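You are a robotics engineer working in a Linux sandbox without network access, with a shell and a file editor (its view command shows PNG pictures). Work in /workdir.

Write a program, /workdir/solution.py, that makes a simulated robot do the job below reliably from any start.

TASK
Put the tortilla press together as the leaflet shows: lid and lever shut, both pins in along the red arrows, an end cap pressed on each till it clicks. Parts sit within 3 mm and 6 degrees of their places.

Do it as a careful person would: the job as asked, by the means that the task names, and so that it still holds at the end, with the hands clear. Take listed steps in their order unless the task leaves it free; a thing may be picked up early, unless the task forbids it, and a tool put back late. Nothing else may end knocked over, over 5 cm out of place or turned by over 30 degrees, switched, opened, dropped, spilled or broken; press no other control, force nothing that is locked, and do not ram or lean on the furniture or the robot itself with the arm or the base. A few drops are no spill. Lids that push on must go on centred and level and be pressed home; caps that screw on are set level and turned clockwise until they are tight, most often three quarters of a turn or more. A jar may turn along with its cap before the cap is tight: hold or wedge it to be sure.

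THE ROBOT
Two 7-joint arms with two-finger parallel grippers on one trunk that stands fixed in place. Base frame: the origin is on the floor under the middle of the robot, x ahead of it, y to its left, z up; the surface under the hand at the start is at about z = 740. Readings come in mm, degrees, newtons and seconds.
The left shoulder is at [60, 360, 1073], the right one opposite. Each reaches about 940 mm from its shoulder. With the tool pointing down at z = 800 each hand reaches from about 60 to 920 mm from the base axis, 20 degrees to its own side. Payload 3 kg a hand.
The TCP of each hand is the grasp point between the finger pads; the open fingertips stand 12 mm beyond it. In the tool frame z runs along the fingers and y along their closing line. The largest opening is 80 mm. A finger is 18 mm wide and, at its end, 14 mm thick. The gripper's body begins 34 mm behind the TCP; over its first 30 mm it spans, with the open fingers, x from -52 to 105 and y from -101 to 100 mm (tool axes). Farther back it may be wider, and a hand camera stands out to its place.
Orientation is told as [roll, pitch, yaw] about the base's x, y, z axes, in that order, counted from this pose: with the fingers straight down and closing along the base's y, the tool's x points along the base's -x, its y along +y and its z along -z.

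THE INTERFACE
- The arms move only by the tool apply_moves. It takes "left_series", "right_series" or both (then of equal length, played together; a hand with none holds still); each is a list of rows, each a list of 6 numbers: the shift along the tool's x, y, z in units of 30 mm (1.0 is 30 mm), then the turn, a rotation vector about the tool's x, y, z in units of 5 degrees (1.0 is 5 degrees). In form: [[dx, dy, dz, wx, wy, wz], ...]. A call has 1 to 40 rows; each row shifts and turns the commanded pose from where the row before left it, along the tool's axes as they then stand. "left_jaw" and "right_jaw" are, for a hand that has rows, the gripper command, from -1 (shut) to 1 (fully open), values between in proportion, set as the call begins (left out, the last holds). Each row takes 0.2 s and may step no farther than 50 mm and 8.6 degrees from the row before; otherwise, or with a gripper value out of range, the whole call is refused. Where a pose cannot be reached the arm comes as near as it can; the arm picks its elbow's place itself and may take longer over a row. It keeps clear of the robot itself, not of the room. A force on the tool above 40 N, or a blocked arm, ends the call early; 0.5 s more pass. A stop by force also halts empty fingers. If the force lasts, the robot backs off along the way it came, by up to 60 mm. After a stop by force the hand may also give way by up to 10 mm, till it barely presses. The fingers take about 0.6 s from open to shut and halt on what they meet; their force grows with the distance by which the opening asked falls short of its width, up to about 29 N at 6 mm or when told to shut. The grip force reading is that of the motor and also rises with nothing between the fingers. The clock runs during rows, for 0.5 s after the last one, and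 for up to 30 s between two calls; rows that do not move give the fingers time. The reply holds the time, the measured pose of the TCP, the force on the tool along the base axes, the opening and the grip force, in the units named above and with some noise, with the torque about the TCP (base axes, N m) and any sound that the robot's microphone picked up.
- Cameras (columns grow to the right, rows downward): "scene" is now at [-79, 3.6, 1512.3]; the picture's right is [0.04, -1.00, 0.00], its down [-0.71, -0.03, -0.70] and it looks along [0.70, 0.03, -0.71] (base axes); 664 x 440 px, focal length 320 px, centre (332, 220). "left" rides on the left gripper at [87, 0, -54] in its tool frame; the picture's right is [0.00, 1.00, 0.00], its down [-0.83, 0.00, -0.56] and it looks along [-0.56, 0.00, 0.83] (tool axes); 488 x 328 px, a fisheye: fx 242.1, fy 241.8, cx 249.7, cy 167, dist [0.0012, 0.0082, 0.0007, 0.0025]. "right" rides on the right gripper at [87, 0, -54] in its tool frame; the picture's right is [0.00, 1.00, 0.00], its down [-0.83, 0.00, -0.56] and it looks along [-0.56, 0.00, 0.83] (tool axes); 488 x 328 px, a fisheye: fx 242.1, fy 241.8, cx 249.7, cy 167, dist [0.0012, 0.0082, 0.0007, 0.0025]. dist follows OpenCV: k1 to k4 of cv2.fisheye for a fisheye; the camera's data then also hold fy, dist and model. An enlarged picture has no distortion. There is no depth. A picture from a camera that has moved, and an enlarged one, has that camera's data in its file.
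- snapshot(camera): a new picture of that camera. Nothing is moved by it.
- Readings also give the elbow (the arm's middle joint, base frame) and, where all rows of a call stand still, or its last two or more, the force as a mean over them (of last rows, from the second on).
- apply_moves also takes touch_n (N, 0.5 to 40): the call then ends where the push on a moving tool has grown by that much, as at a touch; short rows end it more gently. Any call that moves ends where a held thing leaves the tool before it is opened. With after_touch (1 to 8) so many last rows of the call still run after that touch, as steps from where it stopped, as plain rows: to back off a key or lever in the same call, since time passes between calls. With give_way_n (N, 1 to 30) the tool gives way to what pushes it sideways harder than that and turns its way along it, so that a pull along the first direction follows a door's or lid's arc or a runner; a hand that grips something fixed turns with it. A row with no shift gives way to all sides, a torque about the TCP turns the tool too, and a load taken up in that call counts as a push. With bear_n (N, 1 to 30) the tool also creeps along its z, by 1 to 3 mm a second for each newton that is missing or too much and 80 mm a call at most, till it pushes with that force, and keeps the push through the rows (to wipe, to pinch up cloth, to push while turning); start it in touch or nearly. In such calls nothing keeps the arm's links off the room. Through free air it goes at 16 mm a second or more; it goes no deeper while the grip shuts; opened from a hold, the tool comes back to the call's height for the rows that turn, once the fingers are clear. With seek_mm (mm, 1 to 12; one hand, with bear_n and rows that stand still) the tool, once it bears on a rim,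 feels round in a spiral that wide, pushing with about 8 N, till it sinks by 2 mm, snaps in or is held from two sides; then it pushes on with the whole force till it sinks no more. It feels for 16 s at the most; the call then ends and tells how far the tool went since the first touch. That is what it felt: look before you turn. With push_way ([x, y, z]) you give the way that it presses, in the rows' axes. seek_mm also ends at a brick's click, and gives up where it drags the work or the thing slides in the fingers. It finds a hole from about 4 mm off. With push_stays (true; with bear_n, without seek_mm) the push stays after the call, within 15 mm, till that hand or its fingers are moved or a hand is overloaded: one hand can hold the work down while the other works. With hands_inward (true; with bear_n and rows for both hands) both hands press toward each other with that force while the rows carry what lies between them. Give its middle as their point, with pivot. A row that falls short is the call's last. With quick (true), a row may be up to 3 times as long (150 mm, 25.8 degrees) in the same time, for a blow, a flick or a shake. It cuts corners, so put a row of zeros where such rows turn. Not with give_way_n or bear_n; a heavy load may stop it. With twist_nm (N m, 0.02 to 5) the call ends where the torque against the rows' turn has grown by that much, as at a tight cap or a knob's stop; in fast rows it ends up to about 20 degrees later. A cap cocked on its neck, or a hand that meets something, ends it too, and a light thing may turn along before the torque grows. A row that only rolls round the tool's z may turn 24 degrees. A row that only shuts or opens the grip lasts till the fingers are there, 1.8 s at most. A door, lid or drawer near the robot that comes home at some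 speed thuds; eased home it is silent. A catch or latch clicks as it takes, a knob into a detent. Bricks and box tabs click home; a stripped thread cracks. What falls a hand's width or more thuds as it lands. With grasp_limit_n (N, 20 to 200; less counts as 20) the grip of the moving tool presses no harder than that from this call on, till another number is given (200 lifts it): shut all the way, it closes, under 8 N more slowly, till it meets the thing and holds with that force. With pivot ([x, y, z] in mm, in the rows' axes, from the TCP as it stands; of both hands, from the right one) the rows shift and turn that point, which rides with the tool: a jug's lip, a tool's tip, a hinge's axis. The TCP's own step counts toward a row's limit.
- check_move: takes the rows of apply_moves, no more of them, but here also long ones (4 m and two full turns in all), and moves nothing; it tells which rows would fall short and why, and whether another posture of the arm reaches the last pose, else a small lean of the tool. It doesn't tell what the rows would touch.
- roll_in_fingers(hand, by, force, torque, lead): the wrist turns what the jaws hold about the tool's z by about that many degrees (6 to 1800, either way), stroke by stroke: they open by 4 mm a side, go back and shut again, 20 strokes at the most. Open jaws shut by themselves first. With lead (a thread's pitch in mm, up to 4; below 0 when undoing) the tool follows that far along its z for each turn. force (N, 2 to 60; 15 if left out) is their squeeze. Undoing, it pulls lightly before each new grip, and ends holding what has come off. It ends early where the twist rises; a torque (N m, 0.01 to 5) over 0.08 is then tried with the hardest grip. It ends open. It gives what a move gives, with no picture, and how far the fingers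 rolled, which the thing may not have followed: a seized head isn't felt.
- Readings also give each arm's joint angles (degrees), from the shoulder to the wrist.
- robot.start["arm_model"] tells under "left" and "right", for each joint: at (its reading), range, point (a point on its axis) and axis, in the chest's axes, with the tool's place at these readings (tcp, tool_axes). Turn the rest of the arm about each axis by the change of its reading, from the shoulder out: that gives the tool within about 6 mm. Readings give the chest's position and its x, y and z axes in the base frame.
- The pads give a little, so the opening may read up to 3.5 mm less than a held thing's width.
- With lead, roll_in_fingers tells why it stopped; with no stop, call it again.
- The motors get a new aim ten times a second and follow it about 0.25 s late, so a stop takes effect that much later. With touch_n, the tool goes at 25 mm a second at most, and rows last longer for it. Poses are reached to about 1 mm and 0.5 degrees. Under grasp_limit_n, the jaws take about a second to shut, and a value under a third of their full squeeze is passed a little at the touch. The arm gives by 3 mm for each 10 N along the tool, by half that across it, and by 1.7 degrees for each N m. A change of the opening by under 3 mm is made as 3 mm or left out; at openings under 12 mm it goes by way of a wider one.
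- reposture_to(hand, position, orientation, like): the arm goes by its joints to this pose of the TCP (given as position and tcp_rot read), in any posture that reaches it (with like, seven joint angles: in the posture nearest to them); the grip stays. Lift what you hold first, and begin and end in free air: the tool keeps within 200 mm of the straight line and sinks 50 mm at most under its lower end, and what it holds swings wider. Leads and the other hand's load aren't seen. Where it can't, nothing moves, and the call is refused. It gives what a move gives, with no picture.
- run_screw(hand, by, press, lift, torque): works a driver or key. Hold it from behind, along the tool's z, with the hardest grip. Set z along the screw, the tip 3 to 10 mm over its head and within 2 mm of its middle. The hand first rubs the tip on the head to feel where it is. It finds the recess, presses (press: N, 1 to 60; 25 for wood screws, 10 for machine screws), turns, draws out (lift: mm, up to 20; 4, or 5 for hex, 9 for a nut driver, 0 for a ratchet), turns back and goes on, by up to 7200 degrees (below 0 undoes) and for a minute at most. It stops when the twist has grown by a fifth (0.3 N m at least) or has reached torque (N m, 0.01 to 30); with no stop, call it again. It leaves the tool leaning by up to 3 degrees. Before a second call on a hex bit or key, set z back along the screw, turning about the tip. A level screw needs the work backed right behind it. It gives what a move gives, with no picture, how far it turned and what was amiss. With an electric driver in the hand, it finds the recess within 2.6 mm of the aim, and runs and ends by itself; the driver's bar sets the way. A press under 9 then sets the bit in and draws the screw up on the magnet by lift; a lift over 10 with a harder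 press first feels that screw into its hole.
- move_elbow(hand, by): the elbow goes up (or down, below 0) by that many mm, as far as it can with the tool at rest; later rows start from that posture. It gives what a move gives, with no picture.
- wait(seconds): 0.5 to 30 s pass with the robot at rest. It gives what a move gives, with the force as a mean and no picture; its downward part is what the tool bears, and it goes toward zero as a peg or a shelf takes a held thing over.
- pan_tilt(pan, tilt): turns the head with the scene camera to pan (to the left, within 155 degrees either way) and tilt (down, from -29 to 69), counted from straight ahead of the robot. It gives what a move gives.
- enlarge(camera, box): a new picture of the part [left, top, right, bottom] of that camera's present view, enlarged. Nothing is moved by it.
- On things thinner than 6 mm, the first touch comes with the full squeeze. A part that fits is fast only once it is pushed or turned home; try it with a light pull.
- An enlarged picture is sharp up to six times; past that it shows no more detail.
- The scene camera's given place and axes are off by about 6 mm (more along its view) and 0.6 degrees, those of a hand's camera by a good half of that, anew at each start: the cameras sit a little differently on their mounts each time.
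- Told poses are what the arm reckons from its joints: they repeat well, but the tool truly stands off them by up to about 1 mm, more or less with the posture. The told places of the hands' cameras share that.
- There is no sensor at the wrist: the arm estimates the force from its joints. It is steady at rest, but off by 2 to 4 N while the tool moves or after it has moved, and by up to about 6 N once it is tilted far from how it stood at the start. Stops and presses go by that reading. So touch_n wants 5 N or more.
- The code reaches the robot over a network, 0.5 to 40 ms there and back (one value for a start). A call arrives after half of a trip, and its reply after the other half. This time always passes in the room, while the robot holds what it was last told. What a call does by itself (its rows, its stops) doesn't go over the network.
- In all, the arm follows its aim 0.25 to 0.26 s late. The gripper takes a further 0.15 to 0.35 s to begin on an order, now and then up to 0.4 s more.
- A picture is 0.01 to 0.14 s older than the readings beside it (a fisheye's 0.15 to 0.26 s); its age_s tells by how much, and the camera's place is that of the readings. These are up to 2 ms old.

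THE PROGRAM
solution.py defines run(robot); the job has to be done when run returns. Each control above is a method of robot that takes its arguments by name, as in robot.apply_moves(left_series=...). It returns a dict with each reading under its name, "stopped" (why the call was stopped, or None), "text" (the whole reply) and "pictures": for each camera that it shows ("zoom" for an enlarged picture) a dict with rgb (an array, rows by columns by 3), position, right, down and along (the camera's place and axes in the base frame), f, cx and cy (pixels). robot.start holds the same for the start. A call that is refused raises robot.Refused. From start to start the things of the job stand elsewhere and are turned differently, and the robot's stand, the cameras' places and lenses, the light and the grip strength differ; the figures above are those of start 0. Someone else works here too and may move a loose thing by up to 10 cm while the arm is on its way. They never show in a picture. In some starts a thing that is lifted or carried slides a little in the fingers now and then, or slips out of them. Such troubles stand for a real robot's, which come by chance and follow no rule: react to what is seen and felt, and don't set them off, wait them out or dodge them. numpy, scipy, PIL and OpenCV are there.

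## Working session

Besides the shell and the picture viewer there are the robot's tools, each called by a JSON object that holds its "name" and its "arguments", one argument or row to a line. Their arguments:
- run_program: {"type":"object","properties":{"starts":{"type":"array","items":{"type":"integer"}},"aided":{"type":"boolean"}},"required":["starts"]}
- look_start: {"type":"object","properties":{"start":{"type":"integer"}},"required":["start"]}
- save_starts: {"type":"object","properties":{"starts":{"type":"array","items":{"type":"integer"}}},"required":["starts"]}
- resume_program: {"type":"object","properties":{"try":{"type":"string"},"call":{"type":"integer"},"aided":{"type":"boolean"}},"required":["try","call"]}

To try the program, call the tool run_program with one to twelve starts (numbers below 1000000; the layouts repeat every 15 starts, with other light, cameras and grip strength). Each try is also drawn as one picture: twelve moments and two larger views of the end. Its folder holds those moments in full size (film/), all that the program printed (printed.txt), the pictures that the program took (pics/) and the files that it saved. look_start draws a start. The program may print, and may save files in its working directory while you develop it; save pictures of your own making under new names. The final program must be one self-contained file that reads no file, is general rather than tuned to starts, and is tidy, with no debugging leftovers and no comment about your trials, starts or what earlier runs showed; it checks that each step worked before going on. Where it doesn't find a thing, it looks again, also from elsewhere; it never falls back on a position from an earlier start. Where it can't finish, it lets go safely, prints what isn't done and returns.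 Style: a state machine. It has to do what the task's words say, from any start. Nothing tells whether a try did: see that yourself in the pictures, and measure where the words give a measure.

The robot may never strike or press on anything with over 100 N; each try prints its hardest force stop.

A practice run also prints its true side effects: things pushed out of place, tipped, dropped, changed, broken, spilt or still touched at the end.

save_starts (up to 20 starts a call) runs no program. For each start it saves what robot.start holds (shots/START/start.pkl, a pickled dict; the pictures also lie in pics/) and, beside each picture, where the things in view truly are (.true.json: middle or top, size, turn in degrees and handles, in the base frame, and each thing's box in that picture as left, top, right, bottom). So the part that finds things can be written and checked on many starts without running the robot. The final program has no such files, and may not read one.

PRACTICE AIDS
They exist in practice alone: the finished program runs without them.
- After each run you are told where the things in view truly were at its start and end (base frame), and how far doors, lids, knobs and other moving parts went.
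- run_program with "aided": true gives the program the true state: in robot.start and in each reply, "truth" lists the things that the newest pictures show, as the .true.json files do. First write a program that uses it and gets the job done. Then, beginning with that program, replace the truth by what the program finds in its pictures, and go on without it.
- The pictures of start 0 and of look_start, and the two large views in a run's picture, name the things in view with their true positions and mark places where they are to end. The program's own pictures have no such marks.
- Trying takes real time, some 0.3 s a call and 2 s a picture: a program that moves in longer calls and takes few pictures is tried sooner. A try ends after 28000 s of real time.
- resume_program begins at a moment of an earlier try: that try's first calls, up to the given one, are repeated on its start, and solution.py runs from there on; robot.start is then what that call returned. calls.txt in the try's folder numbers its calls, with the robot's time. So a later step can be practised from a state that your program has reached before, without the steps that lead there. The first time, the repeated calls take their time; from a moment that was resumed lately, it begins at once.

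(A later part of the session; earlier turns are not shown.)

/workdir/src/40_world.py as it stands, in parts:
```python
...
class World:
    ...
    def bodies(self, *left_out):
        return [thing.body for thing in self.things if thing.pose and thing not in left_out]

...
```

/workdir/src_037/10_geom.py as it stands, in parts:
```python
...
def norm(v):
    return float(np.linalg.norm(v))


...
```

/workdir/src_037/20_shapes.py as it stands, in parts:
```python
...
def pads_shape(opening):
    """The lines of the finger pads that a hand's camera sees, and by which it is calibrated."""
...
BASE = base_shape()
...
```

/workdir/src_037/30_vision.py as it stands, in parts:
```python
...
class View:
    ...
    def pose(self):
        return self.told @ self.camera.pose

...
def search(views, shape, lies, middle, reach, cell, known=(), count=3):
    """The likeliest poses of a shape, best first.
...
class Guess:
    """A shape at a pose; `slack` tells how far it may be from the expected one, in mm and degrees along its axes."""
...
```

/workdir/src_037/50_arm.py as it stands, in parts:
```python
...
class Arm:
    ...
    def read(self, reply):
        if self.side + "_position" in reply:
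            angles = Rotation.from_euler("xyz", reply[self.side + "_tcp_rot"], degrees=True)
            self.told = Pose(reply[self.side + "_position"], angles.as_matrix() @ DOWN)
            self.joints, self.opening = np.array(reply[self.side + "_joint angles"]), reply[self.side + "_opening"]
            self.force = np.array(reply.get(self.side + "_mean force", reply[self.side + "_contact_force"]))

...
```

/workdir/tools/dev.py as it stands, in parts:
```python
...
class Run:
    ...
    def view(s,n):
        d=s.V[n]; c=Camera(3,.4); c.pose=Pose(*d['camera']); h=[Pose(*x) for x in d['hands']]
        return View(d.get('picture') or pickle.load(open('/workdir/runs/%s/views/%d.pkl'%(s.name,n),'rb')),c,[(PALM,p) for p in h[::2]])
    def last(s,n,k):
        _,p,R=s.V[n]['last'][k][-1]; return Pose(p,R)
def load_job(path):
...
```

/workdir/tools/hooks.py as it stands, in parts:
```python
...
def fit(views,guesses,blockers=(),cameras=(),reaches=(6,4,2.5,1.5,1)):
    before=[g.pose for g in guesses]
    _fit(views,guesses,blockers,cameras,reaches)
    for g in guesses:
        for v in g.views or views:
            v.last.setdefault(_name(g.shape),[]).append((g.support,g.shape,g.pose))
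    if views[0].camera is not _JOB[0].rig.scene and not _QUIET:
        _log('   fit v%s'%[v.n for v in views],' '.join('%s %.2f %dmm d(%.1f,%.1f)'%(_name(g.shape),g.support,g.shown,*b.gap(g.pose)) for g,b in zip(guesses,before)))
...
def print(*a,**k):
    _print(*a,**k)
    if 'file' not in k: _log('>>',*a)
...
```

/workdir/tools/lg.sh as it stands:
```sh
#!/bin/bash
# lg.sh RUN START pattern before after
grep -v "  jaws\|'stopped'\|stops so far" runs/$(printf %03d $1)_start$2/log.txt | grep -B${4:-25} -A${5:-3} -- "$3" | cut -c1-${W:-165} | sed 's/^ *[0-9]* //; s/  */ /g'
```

{"name": "run_program", "arguments": {
  "starts": [102,103,104,105,106,107,108,109,110,111,112,113],
  "aided": true
}}

```text
start 102: the program ran to its end; ended at 962 s after 609 calls; force stops 0; side effects: none; picture: runs/041_start102/film.png
truly, at the start (base frame, mm): press base middle [699.0, 27.0, 776.0], turned 136.0 degrees; press lid middle [826.0, 324.0, 753.0], turned 122.0 degrees; press lever middle [919.0, -179.0, 756.0], turned 20.0 degrees; hinge pin middle [711.0, -190.0, 770.0], turned 1.0 degrees; hinge pin middle [781.0, -189.0, 770.0], turned 1.0 degrees; end cap middle [631.0, 291.0, 769.0], turned 176.0 degrees; end cap middle [627.0, 232.0, 769.0], turned 176.0 degrees; cap rest middle [629.0, 261.0, 751.0], turned -94.0 degrees; lever rest middle [800.0, -312.0, 751.0], turned -92.0 degrees; pin rest middle [746.0, -192.0, 755.0], turned -89.0 degrees
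truly, at the end (base frame, mm): press base middle [664.0, 76.0, 776.0], turned -111.0 degrees; press lid middle [678.0, 70.0, 781.0], turned -111.0 degrees; press lever middle [665.0, 76.0, 808.0], turned -111.0 degrees; hinge pin middle [756.0, 39.0, 782.0], turned -21.0 degrees; hinge pin middle [572.0, 112.0, 800.0], turned -21.0 degrees; end cap middle [584.0, 143.0, 800.0], turned 159.0 degrees; end cap middle [768.0, 70.0, 782.0], turned 159.0 degrees; cap rest middle [629.0, 261.0, 751.0], turned -94.0 degrees; blue salsa cup middle [369.0, 820.0, 763.0], turned 90.0 degrees
Setback: the lid is not where it was seen.
Setback: the lever had to be laid down elsewhere first.
The lid lies 0.1 mm and the lever 0.1 mm off the middle.
The press is put together.

start 103: the program ran to its end; ended at 1558 s after 1068 calls; force stops 0; side effects: press pin0 on the floor; picture: runs/041_start103/film.png
truly, at the start (base frame, mm): press base middle [756.0, 116.0, 776.0], turned 91.0 degrees; press lid middle [792.0, 332.0, 753.0], turned -120.0 degrees; press lever middle [746.0, -267.0, 762.0], turned 58.0 degrees; hinge pin middle [724.0, -33.0, 770.0], turned -25.0 degrees; hinge pin middle [787.0, -63.0, 770.0], turned -25.0 degrees; end cap middle [589.0, 347.0, 769.0], turned -161.0 degrees; end cap middle [609.0, 290.0, 769.0], turned -161.0 degrees; cap rest middle [600.0, 319.0, 751.0], turned -71.0 degrees; lever rest middle [716.0, -220.0, 751.0], turned -63.0 degrees; pin rest middle [754.0, -50.0, 755.0], turned -115.0 degrees
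truly, at the end (base frame, mm): press base middle [527.0, -299.0, 775.0], turned -138.0 degrees; press lid middle [527.0, -316.0, 782.0], turned -133.0 degrees; press lever middle [746.0, -267.0, 762.0], turned 58.0 degrees; hinge pin middle [481.0, -490.0, 7.0], turned 129.0 degrees; hinge pin middle [788.0, -63.0, 770.0], turned -25.0 degrees; end cap middle [589.0, 347.0, 769.0], turned -161.0 degrees; end cap middle [609.0, 290.0, 769.0], turned -161.0 degrees; cap rest middle [600.0, 319.0, 751.0], turned -71.0 degrees; yellow tin middle [650.0, -730.0, 749.0], turned -84.0 degrees
Setback: the lid had to be laid down elsewhere first.
Setback: the lid is not where it was seen.
Setback: the base is not where it was seen.
Setback: the pin slipped out of the right hand.
Setback: the base was not found.
Setback: the base was not found.
Setback: the base was not found.
Setback: the base was not found.
Setback: the base was not found.
Setback: the base was not found.
Setback: the base was not found.
Setback: the base was not found.
Setback: the base was not found.
Setback: the base was not found.
Setback: the base was not found.
Setback: the base was not found.
Setback: the base was not found.
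Setback: the base was not found.
Setback: the base was not found.
Setback: the base was not found.
Setback: the base was not found.
Not done: pin of the lid, cap of the lid, lever, pin of the lever, cap of the lever.

start 104: the program ran to its end; ended at 838 s after 540 calls; force stops 0; side effects: none; picture: runs/041_start104/film.png
truly, at the start (base frame, mm): press base middle [777.0, 219.0, 776.0], turned -67.0 degrees; press lid middle [786.0, 519.0, 753.0], turned 163.0 degrees; press lever middle [728.0, -235.0, 762.0], turned -152.0 degrees; hinge pin middle [720.0, 36.0, 770.0], turned -2.0 degrees; hinge pin middle [790.0, 34.0, 770.0], turned -2.0 degrees; end cap middle [583.0, 310.0, 769.0], turned 165.0 degrees; end cap middle [567.0, 252.0, 769.0], turned 165.0 degrees; cap rest middle [576.0, 281.0, 751.0], turned -105.0 degrees; lever rest middle [803.0, -174.0, 751.0], turned -70.0 degrees
truly, at the end (base frame, mm): press base middle [648.0, 152.0, 776.0], turned -109.0 degrees; press lid middle [662.0, 147.0, 781.0], turned -108.0 degrees; press lever middle [649.0, 152.0, 808.0], turned -108.0 degrees; hinge pin middle [554.0, 184.0, 800.0], turned -19.0 degrees; hinge pin middle [742.0, 121.0, 782.0], turned -19.0 degrees; end cap middle [565.0, 216.0, 800.0], turned 161.0 degrees; end cap middle [752.0, 152.0, 782.0], turned 161.0 degrees; cap rest middle [575.0, 281.0, 751.0], turned -106.0 degrees; yellow tin middle [650.0, -730.0, 749.0], turned -84.0 degrees
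Setback: the pin is out of reach.
The lid lies 0.5 mm and the lever 0.3 mm off the middle.
The press is put together.

start 105: the program ran to its end; ended at 893 s after 599 calls; force stops 0; side effects: none; picture: runs/041_start105/film.png
truly, at the start (base frame, mm): press base middle [773.0, 83.0, 776.0], turned -74.0 degrees; press lid middle [771.0, 356.0, 753.0], turned -139.0 degrees; press lever middle [582.0, -324.0, 756.0], turned -156.0 degrees; hinge pin middle [781.0, -113.0, 770.0], turned 17.0 degrees; hinge pin middle [847.0, -92.0, 770.0], turned 17.0 degrees; end cap middle [574.0, 327.0, 769.0], turned 169.0 degrees; end cap middle [563.0, 269.0, 769.0], turned 169.0 degrees; cap rest middle [569.0, 298.0, 751.0], turned -101.0 degrees; lever rest middle [667.0, -282.0, 751.0], turned -123.0 degrees; pin rest middle [814.0, -105.0, 755.0], turned -73.0 degrees
truly, at the end (base frame, mm): press base middle [667.0, 60.0, 776.0], turned -99.0 degrees; press lid middle [682.0, 58.0, 781.0], turned -100.0 degrees; press lever middle [668.0, 61.0, 808.0], turned -99.0 degrees; hinge pin middle [765.0, 45.0, 782.0], turned -9.0 degrees; hinge pin middle [569.0, 77.0, 800.0], turned -9.0 degrees; end cap middle [575.0, 109.0, 800.0], turned -9.0 degrees; end cap middle [770.0, 77.0, 782.0], turned -9.0 degrees; cap rest middle [567.0, 298.0, 751.0], turned -101.0 degrees; lever rest middle [667.0, -282.0, 751.0], turned -123.0 degrees
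Setback: the lid had to be laid down elsewhere first.
Setback: the lid slipped out of the left hand.
The lid lies 0.2 mm and the lever 0.3 mm off the middle.
The press is put together.

start 106: the program ran to its end; ended at 902 s after 571 calls; force stops 0; side effects: none; picture: runs/041_start106/film.png
truly, at the start (base frame, mm): press base middle [695.0, 23.0, 776.0], turned 93.0 degrees; press lid middle [830.0, 322.0, 753.0], turned 38.0 degrees; press lever middle [839.0, -282.0, 762.0], turned 115.0 degrees; hinge pin middle [739.0, -151.0, 770.0], turned -3.0 degrees; hinge pin middle [809.0, -155.0, 770.0], turned -3.0 degrees; end cap middle [649.0, 369.0, 769.0], turned 159.0 degrees; end cap middle [627.0, 313.0, 769.0], turned 159.0 degrees; lever rest middle [742.0, -270.0, 751.0], turned -98.0 degrees; pin rest middle [774.0, -155.0, 755.0], turned -93.0 degrees; cap rest middle [639.0, 340.0, 751.0], turned -111.0 degrees
truly, at the end (base frame, mm): press base middle [666.0, 96.0, 776.0], turned -109.0 degrees; press lid middle [681.0, 91.0, 781.0], turned -110.0 degrees; press lever middle [668.0, 96.0, 808.0], turned -110.0 degrees; hinge pin middle [760.0, 64.0, 782.0], turned -19.0 degrees; hinge pin middle [573.0, 129.0, 800.0], turned -19.0 degrees; end cap middle [584.0, 160.0, 800.0], turned 160.0 degrees; end cap middle [771.0, 95.0, 782.0], turned 159.0 degrees; cap rest middle [638.0, 341.0, 751.0], turned -112.0 degrees
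Setback: the base is not where it was seen.
Setback: the base had to be moved again.
Setback: the lever had to be laid down elsewhere first.
The lid lies 0.5 mm and the lever 0.4 mm off the middle.
The press is put together.

start 107: the program ran to its end; ended at 854 s after 553 calls; force stops 0; side effects: none; picture: runs/041_start107/film.png
truly, at the start (base frame, mm): press base middle [727.0, 147.0, 776.0], turned 0.0 degrees; press lid middle [764.0, 426.0, 753.0], turned 88.0 degrees; press lever middle [678.0, -259.0, 760.0], turned 104.0 degrees; hinge pin middle [610.0, -33.0, 770.0], turned -2.0 degrees; hinge pin middle [680.0, -35.0, 770.0], turned -2.0 degrees; end cap middle [596.0, 389.0, 769.0], turned 164.0 degrees; end cap middle [579.0, 332.0, 769.0], turned 164.0 degrees; cap rest middle [588.0, 360.0, 751.0], turned -106.0 degrees; lever rest middle [663.0, -199.0, 751.0], turned -109.0 degrees; pin rest middle [644.0, -36.0, 755.0], turned -92.0 degrees
truly, at the end (base frame, mm): press base middle [684.0, 116.0, 776.0], turned -109.0 degrees; press lid middle [699.0, 111.0, 781.0], turned -109.0 degrees; press lever middle [685.0, 116.0, 808.0], turned -110.0 degrees; hinge pin middle [591.0, 149.0, 800.0], turned -19.0 degrees; hinge pin middle [778.0, 84.0, 782.0], turned -19.0 degrees; end cap middle [601.0, 180.0, 800.0], turned 161.0 degrees; end cap middle [789.0, 116.0, 782.0], turned 161.0 degrees; cap rest middle [586.0, 361.0, 751.0], turned -106.0 degrees; yellow tin middle [650.0, -730.0, 749.0], turned -84.0 degrees
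Setback: the base is not where it was seen.
Setback: the base had to be moved again.
The lid lies 0.3 mm and the lever 0.5 mm off the middle.
The press is put together.

start 108: the program ran to its end; ended at 846 s after 535 calls; force stops 0; side effects: none; picture: runs/041_start108/film.png
truly, at the start (base frame, mm): press base middle [784.0, 144.0, 776.0], turned -97.0 degrees; press lid middle [809.0, 424.0, 753.0], turned 158.0 degrees; press lever middle [801.0, -328.0, 755.0], turned -37.0 degrees; hinge pin middle [720.0, -69.0, 770.0], turned 2.0 degrees; hinge pin middle [790.0, -66.0, 770.0], turned 2.0 degrees; end cap middle [570.0, 332.0, 769.0], turned 173.0 degrees; end cap middle [562.0, 272.0, 769.0], turned 173.0 degrees; cap rest middle [567.0, 302.0, 751.0], turned -97.0 degrees; pin rest middle [754.0, -70.0, 755.0], turned -88.0 degrees; lever rest middle [830.0, -312.0, 751.0], turned -113.0 degrees
truly, at the end (base frame, mm): press base middle [627.0, 133.0, 776.0], turned -109.0 degrees; press lid middle [642.0, 128.0, 781.0], turned -109.0 degrees; press lever middle [628.0, 131.0, 808.0], turned -109.0 degrees; hinge pin middle [721.0, 100.0, 782.0], turned -19.0 degrees; hinge pin middle [534.0, 166.0, 800.0], turned -19.0 degrees; end cap middle [545.0, 197.0, 800.0], turned 161.0 degrees; end cap middle [732.0, 131.0, 782.0], turned -19.0 degrees; cap rest middle [567.0, 302.0, 751.0], turned -97.0 degrees
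The lid lies 0.7 mm and the lever 1.0 mm off the middle.
The press is put together.

start 109: the program ran to its end; ended at 788 s after 516 calls; force stops 0; side effects: none; picture: runs/041_start109/film.png
truly, at the start (base frame, mm): press base middle [741.0, 70.0, 776.0], turned -94.0 degrees; press lid middle [734.0, 292.0, 753.0], turned -175.0 degrees; press lever middle [654.0, -312.0, 756.0], turned -117.0 degrees; hinge pin middle [701.0, -109.0, 770.0], turned -17.0 degrees; hinge pin middle [768.0, -129.0, 770.0], turned -17.0 degrees; end cap middle [569.0, 359.0, 769.0], turned -173.0 degrees; end cap middle [577.0, 299.0, 769.0], turned -173.0 degrees; cap rest middle [574.0, 329.0, 751.0], turned -82.0 degrees; lever rest middle [710.0, -238.0, 751.0], turned -87.0 degrees; pin rest middle [733.0, -121.0, 755.0], turned -107.0 degrees
truly, at the end (base frame, mm): press base middle [666.0, 81.0, 776.0], turned -109.0 degrees; press lid middle [681.0, 76.0, 781.0], turned -109.0 degrees; press lever middle [668.0, 81.0, 808.0], turned -109.0 degrees; hinge pin middle [760.0, 49.0, 782.0], turned -19.0 degrees; hinge pin middle [572.0, 113.0, 800.0], turned 161.0 degrees; end cap middle [583.0, 144.0, 800.0], turned 161.0 degrees; end cap middle [770.0, 81.0, 782.0], turned -18.0 degrees; cap rest middle [572.0, 329.0, 751.0], turned -83.0 degrees
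The lid lies 0.2 mm and the lever 0.1 mm off the middle.
The press is put together.

start 110: the program ran to its end; ended at 823 s after 508 calls; force stops 0; side effects: none; picture: runs/041_start110/film.png
truly, at the start (base frame, mm): press base middle [697.0, 47.0, 776.0], turned 86.0 degrees; press lid middle [787.0, 282.0, 753.0], turned 50.0 degrees; press lever middle [830.0, -179.0, 758.0], turned 9.0 degrees; hinge pin middle [653.0, -136.0, 770.0], turned 19.0 degrees; hinge pin middle [720.0, -114.0, 770.0], turned 19.0 degrees; end cap middle [580.0, 319.0, 769.0], turned -179.0 degrees; end cap middle [581.0, 259.0, 769.0], turned -179.0 degrees; pin rest middle [687.0, -128.0, 755.0], turned -71.0 degrees; lever rest middle [757.0, -310.0, 751.0], turned -72.0 degrees; cap rest middle [581.0, 289.0, 751.0], turned -89.0 degrees
truly, at the end (base frame, mm): press base middle [666.0, 60.0, 776.0], turned -99.0 degrees; press lid middle [681.0, 58.0, 781.0], turned -99.0 degrees; press lever middle [667.0, 61.0, 808.0], turned -99.0 degrees; hinge pin middle [568.0, 75.0, 800.0], turned -9.0 degrees; hinge pin middle [764.0, 46.0, 782.0], turned -9.0 degrees; end cap middle [573.0, 108.0, 800.0], turned 171.0 degrees; end cap middle [769.0, 78.0, 782.0], turned 171.0 degrees; cap rest middle [581.0, 289.0, 751.0], turned -88.0 degrees
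The lid lies 0.0 mm and the lever 0.1 mm off the middle.
The press is put together.

start 111: the program ran to its end; ended at 889 s after 579 calls; force stops 0; side effects: none; picture: runs/041_start111/film.png
truly, at the start (base frame, mm): press base middle [808.0, 80.0, 776.0], turned -44.0 degrees; press lid middle [881.0, 397.0, 753.0], turned 71.0 degrees; press lever middle [795.0, -360.0, 756.0], turned -55.0 degrees; hinge pin middle [740.0, -129.0, 770.0], turned 6.0 degrees; hinge pin middle [810.0, -122.0, 770.0], turned 6.0 degrees; end cap middle [685.0, 375.0, 769.0], turned 163.0 degrees; end cap middle [668.0, 317.0, 769.0], turned 163.0 degrees; pin rest middle [775.0, -128.0, 755.0], turned -84.0 degrees; lever rest middle [827.0, -270.0, 751.0], turned -105.0 degrees; cap rest middle [677.0, 346.0, 751.0], turned -107.0 degrees
truly, at the end (base frame, mm): press base middle [719.0, 97.0, 776.0], turned -110.0 degrees; press lid middle [734.0, 93.0, 781.0], turned -110.0 degrees; press lever middle [721.0, 97.0, 808.0], turned -110.0 degrees; hinge pin middle [813.0, 64.0, 782.0], turned 160.0 degrees; hinge pin middle [627.0, 131.0, 800.0], turned -20.0 degrees; end cap middle [638.0, 162.0, 800.0], turned 160.0 degrees; end cap middle [824.0, 95.0, 782.0], turned 160.0 degrees; cap rest middle [677.0, 346.0, 751.0], turned -107.0 degrees
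Setback: the lid is not where it was seen.
Setback: the lid had to be laid down elsewhere first.
The lid lies 0.6 mm and the lever 0.1 mm off the middle.
The press is put together.

start 112: the program ran to its end; ended at 832 s after 558 calls; force stops 0; side effects: none; picture: runs/041_start112/film.png
truly, at the start (base frame, mm): press base middle [691.0, 64.0, 776.0], turned 90.0 degrees; press lid middle [787.0, 381.0, 753.0], turned -63.0 degrees; press lever middle [569.0, -358.0, 756.0], turned 26.0 degrees; hinge pin middle [660.0, -152.0, 770.0], turned 27.0 degrees; hinge pin middle [722.0, -119.0, 770.0], turned 27.0 degrees; end cap middle [610.0, 379.0, 769.0], turned 178.0 degrees; end cap middle [608.0, 319.0, 769.0], turned 178.0 degrees; cap rest middle [610.0, 349.0, 751.0], turned -92.0 degrees; lever rest middle [661.0, -312.0, 751.0], turned -112.0 degrees; pin rest middle [691.0, -138.0, 755.0], turned -62.0 degrees
truly, at the end (base frame, mm): press base middle [630.0, 114.0, 776.0], turned -99.0 degrees; press lid middle [645.0, 112.0, 781.0], turned -99.0 degrees; press lever middle [631.0, 113.0, 808.0], turned -99.0 degrees; hinge pin middle [532.0, 129.0, 800.0], turned -9.0 degrees; hinge pin middle [728.0, 99.0, 782.0], turned -9.0 degrees; end cap middle [537.0, 162.0, 800.0], turned 171.0 degrees; end cap middle [733.0, 132.0, 782.0], turned 171.0 degrees; cap rest middle [610.0, 349.0, 751.0], turned -92.0 degrees; lever rest middle [661.0, -312.0, 751.0], turned -112.0 degrees
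Setback: the lid slipped out of the left hand.
The lid lies 0.0 mm and the lever 0.7 mm off the middle.
The press is put together.

start 113: the program ran to its end; ended at 939 s after 614 calls; force stops 0; side effects: none; picture: runs/041_start113/film.png
truly, at the start (base frame, mm): press base middle [708.0, 105.0, 776.0], turned -88.0 degrees; press lid middle [817.0, 413.0, 753.0], turned 65.0 degrees; press lever middle [824.0, -191.0, 756.0], turned 172.0 degrees; hinge pin middle [675.0, -180.0, 770.0], turned 32.0 degrees; hinge pin middle [734.0, -142.0, 770.0], turned 32.0 degrees; end cap middle [612.0, 296.0, 769.0], turned -175.0 degrees; end cap middle [617.0, 237.0, 769.0], turned -175.0 degrees; cap rest middle [615.0, 267.0, 751.0], turned -85.0 degrees; pin rest middle [705.0, -163.0, 755.0], turned -58.0 degrees; lever rest middle [733.0, -305.0, 751.0], turned -102.0 degrees
truly, at the end (base frame, mm): press base middle [646.0, 95.0, 776.0], turned -99.0 degrees; press lid middle [662.0, 93.0, 781.0], turned -99.0 degrees; press lever middle [648.0, 95.0, 808.0], turned -99.0 degrees; hinge pin middle [548.0, 110.0, 800.0], turned -9.0 degrees; hinge pin middle [744.0, 80.0, 782.0], turned -9.0 degrees; end cap middle [554.0, 143.0, 800.0], turned 171.0 degrees; end cap middle [749.0, 112.0, 782.0], turned -9.0 degrees; cap rest middle [614.0, 266.0, 751.0], turned -85.0 degrees; lever rest middle [733.0, -305.0, 751.0], turned -102.0 degrees
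Setback: the lid slipped out of the left hand.
Setback: the lever had to be laid down elsewhere first.
The lid lies 0.1 mm and the lever 0.7 mm off the middle.
The press is put together.
```

```bash
cd /workdir && W=175 tools/lg.sh 41 103 "pin slipped" 50 6
```

```text
 fit v[42, 43, 44] PIN 0.70 652mm d(1.0,0.4)
 fit v[42, 43, 44] PIN 0.70 652mm d(3.8,0.4)
 fit v[42, 43, 44] PIN 0.70 652mm d(4.4,0.3)
 fit v[42, 43, 44] PIN 0.70 652mm d(1.0,3.7)
 fit v[42, 43, 44] PIN 0.70 652mm d(1.0,4.3)
 fit v[44] PIN 0.65 234mm d(0.2,0.1)
 at pin (712.0, -60.0, 770.5 | 0.4, 0.0, -25.1) truth-est [-1. -0.6 -0.7]
 feel right (711.9, -60.2, 803.5 | 180.0, 0.4, -115.1) e [1. 0.4 0.2] F [-1.44 -1.07 0. ]
 fit v[42, 43, 44, 45] PIN 0.70 884mm d(0.4,0.1)
 fit v[42, 43, 44, 45] PIN 0.70 884mm d(4.1,0.1)
 fit v[42, 43, 44, 45] PIN 0.70 884mm d(3.9,0.1)
 fit v[42, 43, 44, 45] PIN 0.70 884mm d(0.4,4.0)
 fit v[42, 43, 44, 45] PIN 0.70 884mm d(0.4,4.0)
 fit v[45] PIN 0.76 231mm d(0.3,0.1)
 at pin (711.9, -59.8, 771.0 | 0.4, 0.0, -25.2) truth-est [-0.9 -0.8 -1.2]
 feel right (711.8, -60.0, 794.0 | 180.0, 0.4, -115.2) e [ 0.2 0.5 -0.2] F [-0.43 -0.44 -0.31]
 feel right (711.9, -59.9, 774.0 | 180.0, 0.4, -115.2) e [ 0.3 0.1 -0.4] F [-1.46 -1.81 -0.95]
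 feel right (712.1, -59.5, 798.5 | -180.0, 0.6, -115.1) e [-0.3 -0.2 0.3] F [ 0.28 -1.91 -1.22]
INSERT_PIN done 1 call 246 MB 206
 travel right (655.8, -15.8, 818.3 | 180.0, 0.1, -120.0) e [0.5 0.6 0.2]
 fit v[46] PIN 0.76
 load (0.1, -0.5, 1.2 | -0.1, 0.0, 0.2) pin truth-est [-0.7 -0.6 -1.8] basez 737.7
 fit v[46] BASE 0.58 70mm d(0.1,0.0)
 ears [0.1 0.1 0. ]
 feel right (662.5, -4.1, 782.6 | 180.0, -0.0, -120.3) e [-0.1 -0.3 0.3] F [-0.54 -0.8 -0.13]
 fit v[47] PIN 0.67
 load (0.3, 0.4, 0.6 | -0.2, 0.0, 0.5) pin truth-est [-1.7 -0.5 -0.8] basez 737.7
 fit v[47] BASE 0.58 136mm d(1.1,0.0)
 ears [-0.8 -0.2 0.6]
 fit v[48] PIN 0.67
 load (0.1, 0.6, 0.5 | 0.1, 0.0, 0.1) pin truth-est [-1.7 -0.8 -1.1] basez 738.3
 fit v[48] BASE 0.59 151mm d(1.3,0.0)
 ears [-1.8 -0.1 1.4]
 fit v[49] PIN 0.68
 load (0.1, 0.2, 0.8 | -0.1, 0.0, 0.2) pin truth-est [-1.1 -1.3 -1.1] basez 739.1
 fit v[49] BASE 0.61 167mm d(0.4,0.0)
 ears [-1.4 -0.3 1.3]
 feel right (675.6, 19.3, 784.2 | 180.0, -0.0, -120.3) e [ 0. -0.3 1.2] F [-1.03 -0.13 0.94]
 fit v[50] PIN 0.75
 load (0.1, -0.2, 0.8 | -0.6, 0.0, -0.1) pin truth-est [-0.9 -0.2 -1.1] basez 739.0
 fit v[50] BASE 0.55 164mm d(1.1,0.0)
 ears [-2. -0.4 2.2]
 feel right (693.0, 49.6, 785.1 | 180.0, 0.6, -120.0) e [ 0.1 -0.4 0.4] F [-0.56 -0.68 2.96]
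 fit v[51] PIN 0.89
 load (0.0, -0.5, 1.1 | 0.5, 0.0, -0.1) pin truth-est [-1.3 -0. -1.3] basez 739.9
 fit v[51] BASE 0.75 89mm d(1.7,0.0)
>> Setback: the base is not where it was seen.
RECOVER done 1 call 278 MB 206
 feel right (693.1, 49.1, 835.7 | -179.9, 0.6, -120.2) e [-0.8 -0.4 -2.3] F [-1.18 1. -7.94]
SURVEY done 1 call 279 MB 206
>> Setback: the pin slipped out of the right hand.
RECOVER done 1 call 280 MB 206
SURVEY done 1 call 280 MB 206
 ! {'heard': 'thud'}
LOOK_AROUND done 1 call 289 MB 241
 travel left (502.8, 285.7, 959.3 | 180.0, 0.0, 170.5) e [-0.5 0. 0.1]
 fit v[54] PRESS 0.16 1721mm d(1.1,1.2)
```

View /workdir/runs/041_start103/film.png

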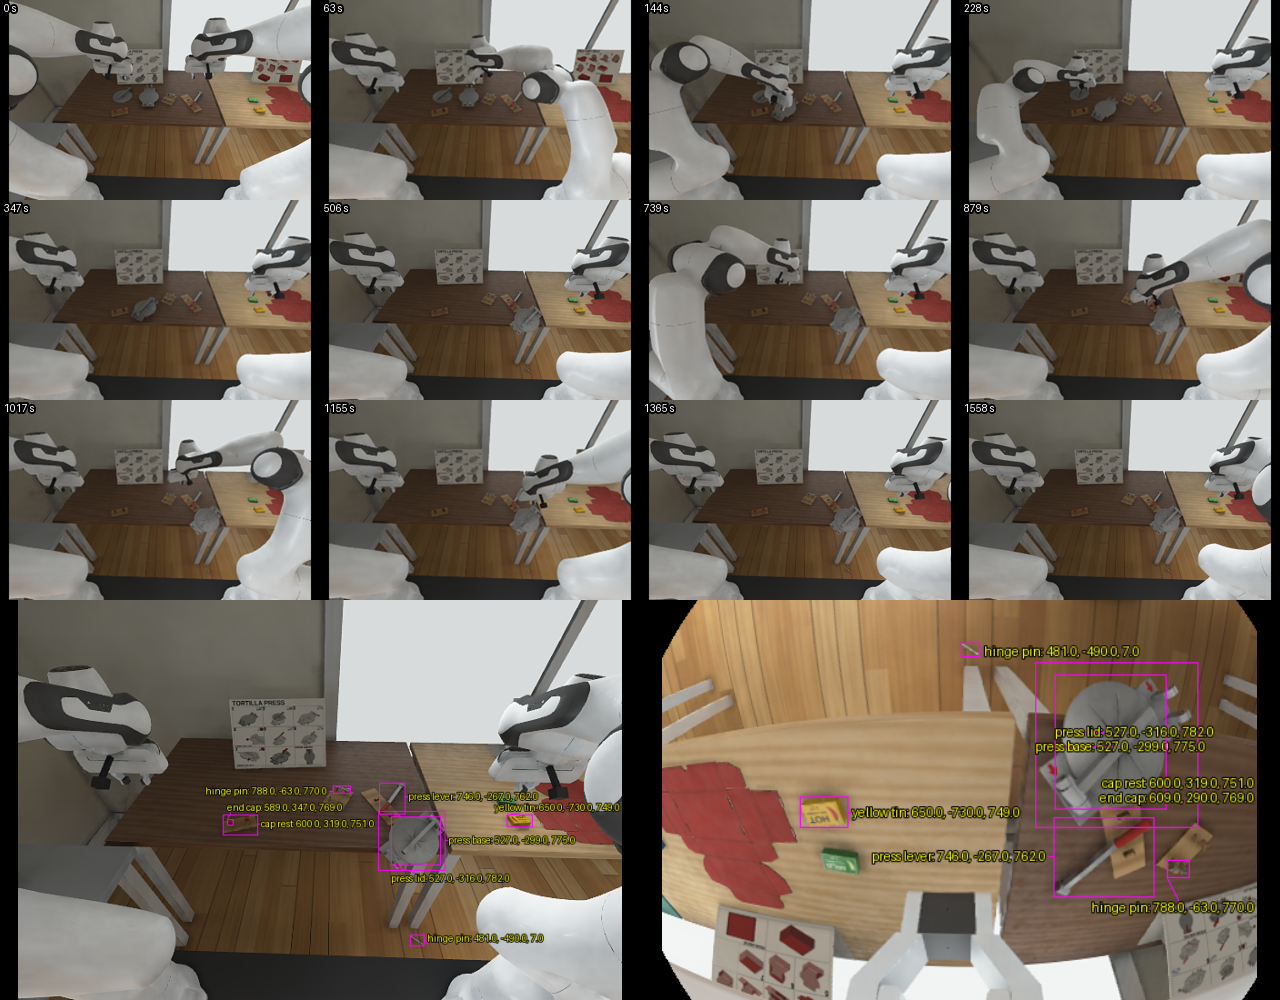

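```bash
cd /workdir && grep -v "  jaws\|'stopped'\|stops so far" runs/041_start103/log.txt | grep "  press\|done\|>>\|BASE 0.[0-9]* [0-9]*mm d([0-9.,]*) pads\|at lid" | cut -c1-150 | sed 's/^ *[0-9]* //; s/  */ /g' | head -70
```

```text
SURVEY done 0 call 0 MB 88
CALIBRATE done 0 call 11 MB 204
 fit v[2, 3, 4] BASE 0.70 4808mm d(3.1,0.4) pads 0.90 149mm d(0.0,0.0) pads 0.84 149mm d(0.0,0.0)
 fit v[8, 9, 10] BASE 0.69 4860mm d(1.1,0.1) pads 0.88 137mm d(0.0,0.0) pads 0.84 148mm d(0.0,0.0)
SURVEY done 0 call 47 MB 204
CALIBRATE done 0 call 57 MB 204
RESUME done 0 call 57 MB 204
 press (755.8, 114.3, 736.6 | 0.1, -0.0, 90.9) truth-est [-0.8 1.7 3.4]
PLAN done 0 call 60 MB 204
MOVE_BASE done 0 call 60 MB 204
 press (756.6, 114.8, 738.1 | 0.1, -0.0, 90.9) truth-est [-1.6 1.2 1.9]
 press (757.2, 115.2, 738.2 | 0.1, -0.0, 90.9) truth-est [-2.3 0.8 1.8]
 press (626.6, 129.5, 736.9 | -0.3, -0.1, -120.1) truth-est [-1. 1.1 3.1]
PLAN done 0 call 90 MB 204
FETCH done 0 call 90 MB 204
 press (626.6, 129.4, 736.9 | -0.3, -0.1, -120.1) truth-est [-1. 1.1 3.1]
 at lid (779.2, 338.4, 737.3 | 0.0, -0.2, -119.4) truth-est [0.1 0.7 2.7]
FERRY done 0 call 98 MB 204
 at lid (779.5, 338.1, 738.3 | -0.0, -0.1, -119.5) truth-est [-0.1 1. 1.7]
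 at lid (779.7, 338.1, 738.2 | -0.1, -0.0, -119.5) truth-est [-0.3 1.1 1.8]
>> Setback: the lid had to be laid down elsewhere first.
PLAN done 0 call 126 MB 204
FETCH done 0 call 126 MB 204
 press (626.5, 129.4, 737.0 | -0.3, -0.1, -120.1) truth-est [-0.9 1.1 3. ]
 at lid (765.1, 320.7, 737.7 | 0.0, 0.0, -89.7) truth-est [-0.5 1.2 2.3]
 at lid (764.7, 321.0, 738.2 | 0.4, 0.0, -89.7) truth-est [-0.1 0.9 1.7]
>> Setback: the lid is not where it was seen.
RECOVER done 0 call 145 MB 204
SURVEY done 0 call 147 MB 204
CALIBRATE done 0 call 157 MB 206
RESUME done 0 call 157 MB 206
 press (626.8, 129.3, 736.7 | -0.0, -0.0, -120.1) truth-est [-1. 1.2 3.3]
PLAN done 0 call 160 MB 206
FETCH done 0 call 160 MB 206
 press (626.9, 129.3, 736.6 | -0.0, -0.1, -120.1) truth-est [-1.1 1.2 3.4]
 at lid (810.7, 370.3, 737.9 | -0.0, 0.0, -89.7) truth-est [-0.2 0.6 2.1]
 at lid (810.4, 370.6, 738.2 | 0.5, 0.1, -89.7) truth-est [0.3 0.3 1.6]
 at lid (810.0, 370.7, 738.4 | 0.5, -0.0, -89.8) truth-est [0.6 0.2 1.5]
SET_DOWN done 0 call 192 MB 206
CHECK done 0 call 210 MB 206
 press (626.6, 129.5, 737.7 | -0.0, -0.1, -120.1) truth-est [-0.7 1. 2.3]
 press (626.6, 129.5, 737.7 | -0.1, -0.1, -120.1) truth-est [-0.8 1. 2.3]
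PLAN done 1 call 216 MB 206
FETCH done 1 call 216 MB 206
INSERT_PIN done 1 call 246 MB 206
>> Setback: the base is not where it was seen.
RECOVER done 1 call 278 MB 206
SURVEY done 1 call 279 MB 206
>> Setback: the pin slipped out of the right hand.
RECOVER done 1 call 280 MB 206
SURVEY done 1 call 280 MB 206
LOOK_AROUND done 1 call 289 MB 241
>> Setback: the base was not found.
RECOVER done 1 call 328 MB 241
SURVEY done 1 call 328 MB 241
LOOK_AROUND done 1 call 337 MB 241
>> Setback: the base was not found.
RECOVER done 1 call 374 MB 241
SURVEY done 1 call 374 MB 241
LOOK_AROUND done 1 call 383 MB 241
>> Setback: the base was not found.
RECOVER done 1 call 420 MB 241
SURVEY done 1 call 420 MB 241
LOOK_AROUND done 1 call 429 MB 241
>> Setback: the base was not found.
RECOVER done 1 call 466 MB 241
SURVEY done 1 call 466 MB 241
LOOK_AROUND done 1 call 475 MB 241
>> Setback: the base was not found.
RECOVER done 1 call 512 MB 241
```

```bash
cd /workdir && cat > exp/t54.py <<'E'
import re,glob,numpy as np
for d in sorted(glob.glob('runs/037_*')+glob.glob('runs/041_*')):
    L=open(d+'/log.txt').read().split('\n')
    z=[];e=[];ears=[];alarms=[];state=''
    for i,l in enumerate(L):
        m=re.search(r'  press \(([-\d.]+), ([-\d.]+), ([-\d.]+) .*?truth-est \[([^\]]*)\]',l)
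        if m: z.append(float(m[3])); e.append([float(x) for x in m[4].split()])
        m=re.search(r'  ears \[([^\]]*)\]',l)
        if m: ears.append(np.linalg.norm([float(x) for x in m[1].split()]))
        m=re.search(r'\d+ ([A-Z_]+) done',l)
        if m: state=m[1]
        if 'base is not where' in l: alarms.append(state+':'+L[i-1].split('] ')[-1][:32])
    e=np.array(e); print(d[5:],'z %.1f..%.1f'%(min(z),max(z)),'ears max %.1f'%max(ears),'n>3: %d'%sum(x>3 for x in ears),alarms)
E
python3 exp/t54.py
```

```text
037_start100 z 739.1..740.2 ears max 1.5 n>3: 0 []
037_start101 z 739.5..740.5 ears max 1.9 n>3: 0 []
037_start90 z 739.9..741.0 ears max 2.2 n>3: 0 []
037_start91 z 737.3..739.9 ears max 2.6 n>3: 0 ['MOVE_BASE:BASE 0.13 1052mm d(0.2,0.0)']
037_start92 z 738.6..740.6 ears max 2.2 n>3: 0 []
037_start93 z 738.2..739.9 ears max 4.0 n>3: 2 ['PUT_CAP:BASE 0.39 168mm d(3.1,0.0)']
037_start94 z 738.6..739.9 ears max 1.9 n>3: 0 []
037_start95 z 738.5..739.9 ears max 1.2 n>3: 0 []
037_start96 z 738.3..740.2 ears max 2.3 n>3: 0 ['INSERT_PIN:BASE 0.29 103mm d(1.4,0.0)']
037_start97 z 738.6..740.3 ears max 2.0 n>3: 0 []
037_start98 z 739.4..740.5 ears max 2.1 n>3: 0 []
037_start99 z 739.0..740.7 ears max 2.0 n>3: 0 []
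041_start102 z 738.7..739.8 ears max 1.7 n>3: 0 []
041_start103 z 736.6..738.2 ears max 3.0 n>3: 1 ['INSERT_PIN:BASE 0.75 89mm d(1.7,0.0)']
041_start104 z 739.6..741.3 ears max 1.0 n>3: 0 []
041_start105 z 737.6..740.2 ears max 1.9 n>3: 0 []
041_start106 z 739.9..740.6 ears max 1.7 n>3: 0 ['MOVE_BASE:BASE 0.14 1089mm d(1.2,0.3)']
041_start107 z 738.3..740.0 ears max 2.3 n>3: 0 ['MOVE_BASE:BASE 0.14 857mm d(1.1,0.2)']
041_start108 z 739.2..740.1 ears max 1.6 n>3: 0 []
041_start109 z 739.2..740.2 ears max 2.1 n>3: 0 []
041_start110 z 739.6..740.7 ears max 2.0 n>3: 0 []
041_start111 z 739.2..740.2 ears max 1.3 n>3: 0 []
041_start112 z 739.4..740.5 ears max 2.2 n>3: 0 []
041_start113 z 739.1..740.3 ears max 2.2 n>3: 0 []
```

```bash
cd /workdir && cat > exp/t55.py <<'E'
import sys; sys.path.insert(0,'tools')
from dev import *
import re
def go(name):
    r=Run(name); L=open('runs/%s/log.txt'%name).read()
    st=sorted(glob.glob('runs/%s/states/*_survey.pkl'%name),key=lambda p:int(os.path.basename(p).split('_')[0]))[1]
    j=load_job(st[5:]); w=j.world
    out=name[4:]
    for m in re.finditer(r'fit v\[(\d+), (\d+), (\d+)\] BASE [^\n]*pads',L):
        ns=[int(x) for x in m.groups()]; n=ns[-1]
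        res=[]
        for sc in (0.98,0.99,1,1.01,1.02):
            views=[r.view(k) for k in ns+[n+1,n+2,n+3]]; cam=views[0].camera
            for v in views: v.camera=cam; v.f*=sc
            for v in views[3:]: v.hands=[]
            base=Guess(BASE,r.last(ns[0],'BASE'),(5,5,3,.1,.1,3),views[:3])
            P=[r.last(n+1,'pads'),r.last(n+2,'pads')]
            ops=re.findall(r'jaws \w+ (?:30|80) ([\d.]+)',L[:m.start()])[-2:]
            G=[base,Guess(pads_shape(float(ops[0])),P[0],[.01]*6,views[3:4]),Guess(pads_shape(float(ops[1])),P[1],[.01]*6,views[4:])]
            fit(views[:3],G,w.bodies(w.base),[cam],(4,2.5,1.5,1,0.6))
            fit(views[:3],G,w.bodies(w.base),[cam],(1.5,1,0.6))
            res.append('%.1f/%.3f/%.3f'%(base.pose.p[2]-740,base.support,(G[1].support+G[2].support)/2))
        print(out,*res,flush=True)
for n in sys.argv[1:]: go(n)
E
OMP_NUM_THREADS=1 timeout 550 python3 exp/t55.py 041_start103 041_start105 041_start104 037_start91 041_start110
```

```text
start103 0.5/0.711/0.883 -1.3/0.711/0.881 -3.1/0.700/0.871 -5.1/0.677/0.861 -8.0/0.658/0.865
start103 4.2/0.681/0.860 2.6/0.691/0.863 0.8/0.687/0.861 -1.1/0.677/0.856 -2.9/0.658/0.848
start105 3.2/0.702/0.869 1.5/0.720/0.873 -0.3/0.720/0.870 -2.1/0.712/0.863 -4.0/0.688/0.850
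start105 2.7/0.721/0.838 0.7/0.740/0.844 -1.3/0.747/0.849 -3.3/0.740/0.848 -5.4/0.724/0.840
start104 4.3/0.693/0.858 2.6/0.708/0.862 0.9/0.707/0.862 -1.0/0.695/0.856 -2.9/0.672/0.845
start104 2.6/0.706/0.846 1.2/0.731/0.853 -0.3/0.744/0.856 -1.8/0.740/0.853 -3.3/0.721/0.840
start91 1.6/0.724/0.871 -0.4/0.726/0.871 -2.3/0.719/0.863 -4.3/0.702/0.851 -6.5/0.676/0.842
start91 3.3/0.733/0.873 1.4/0.746/0.880 -0.6/0.744/0.879 -2.5/0.727/0.872 -4.6/0.697/0.863
start110 3.9/0.699/0.847 2.0/0.710/0.853 0.1/0.710/0.852 -1.8/0.696/0.846 -3.8/0.670/0.837
start110 3.3/0.700/0.878 1.6/0.717/0.884 -0.3/0.721/0.887 -2.1/0.710/0.883 -3.9/0.688/0.875
```

```bash
cd /workdir && W=130 tools/lg.sh 37 93 "base is not where" 14 2; echo; W=130 tools/lg.sh 37 96 "base is not where" 14 2
```

```text
 fit v[78] CAP 0.81 88mm d(0.1,0.0)
 at cap (569.9, 330.0, 769.0 | 0.3, 0.0, 172.9) truth-est [0.1 1. 0. ]
 feel left (573.0, 354.7, 803.4 | -180.0, -35.3, -97.2) e [-0. 0.2 -0.1] F [-1.31 0.19 0.07]
 fit v[77, 78, 79] CAP 0.81 330mm d(0.2,0.8)
 fit v[79] CAP 0.85 109mm d(0.2,0.0)
 at cap (570.0, 330.3, 769.0 | -0.5, 0.0, 173.0) truth-est [-0. 0.7 0. ]
 feel left (572.3, 348.9, 795.5 | -180.0, -34.5, -97.1) e [ 0.1 -0.2 0.2] F [-0.22 -0.64 1.25]
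 feel left (570.9, 337.6, 779.0 | -180.0, -34.5, -97.1) e [ 0.4 -0.5 -0.4] F [-1.46 0.3 0.75]
 feel left (571.3, 337.4, 804.0 | -179.6, -34.2, -97.3) e [-1. 0.5 -0.2] F [-1.35 -0.35 -1.14]
PUT_CAP done 5 call 509 MB 189
 travel left (559.8, 226.2, 844.6 | -179.7, -35.0, -110.7) e [ 0.8 -0. 0.5]
 fit v[80] CAP 0.91
 load (0.3, -0.6, 1.2 | 1.0, -0.4, -0.0) cap truth-est [ 0.3 1.3 -1.1] basez 738.2
 fit v[80] BASE 0.39 168mm d(3.1,0.0)
>> Setback: the base is not where it was seen.
RECOVER done 5 call 512 MB 189
 feel left (560.3, 226.1, 894.9 | -179.7, -35.0, -110.4) e [-0.1 0.2 0.1] F [-1.91 -0.66 -0.67]

 feel right (595.6, 39.4, 802.3 | -179.4, -0.4, -109.0) e [-0.7 -0.4 0.3] F [ 0.25 -0.87 1.29]
 fit v[65] PIN 0.80
 load (-0.0, -0.1, 0.9 | 0.2, 0.0, -0.6) pin truth-est [-1.3 0.6 -0.3] basez 740.1
 fit v[65] BASE 0.68 150mm d(1.0,0.0)
 ears [-0.6 -0.1 1.3]
 feel right (603.8, 63.2, 802.5 | -179.4, -0.2, -108.7) e [-0.6 -1.5 -1. ] F [-4.41 -4.48 0.02]
 fit v[66] PIN 0.79
 load (0.0, -0.6, 1.0 | 1.1, 0.0, -0.1) pin truth-est [-1.7 0.9 -0.1] basez 740.4
 fit v[66] BASE 0.52 126mm d(1.3,0.0)
 ears [-1.1 -1.3 0.8]
 feel right (614.1, 96.7, 801.8 | -179.4, -1.1, -109.2) touch e [-1. 0. -0.3] F [-1. 1. -0.6]
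 fit v[67] PIN 0.82
 load (0.0, -0.5, 0.6 | 2.5, 0.0, 0.1) pin truth-est [-2. -0. -0.1] basez 739.9
 fit v[67] BASE 0.29 103mm d(1.4,0.0)
>> Setback: the base is not where it was seen.
RECOVER done 4 call 419 MB 196
 feel right (613.0, 96.8, 851.7 | -179.3, -0.8, -109.4) e [ 1. -2. -1.6] F [ 2.58 -0.58 -6.47]
```

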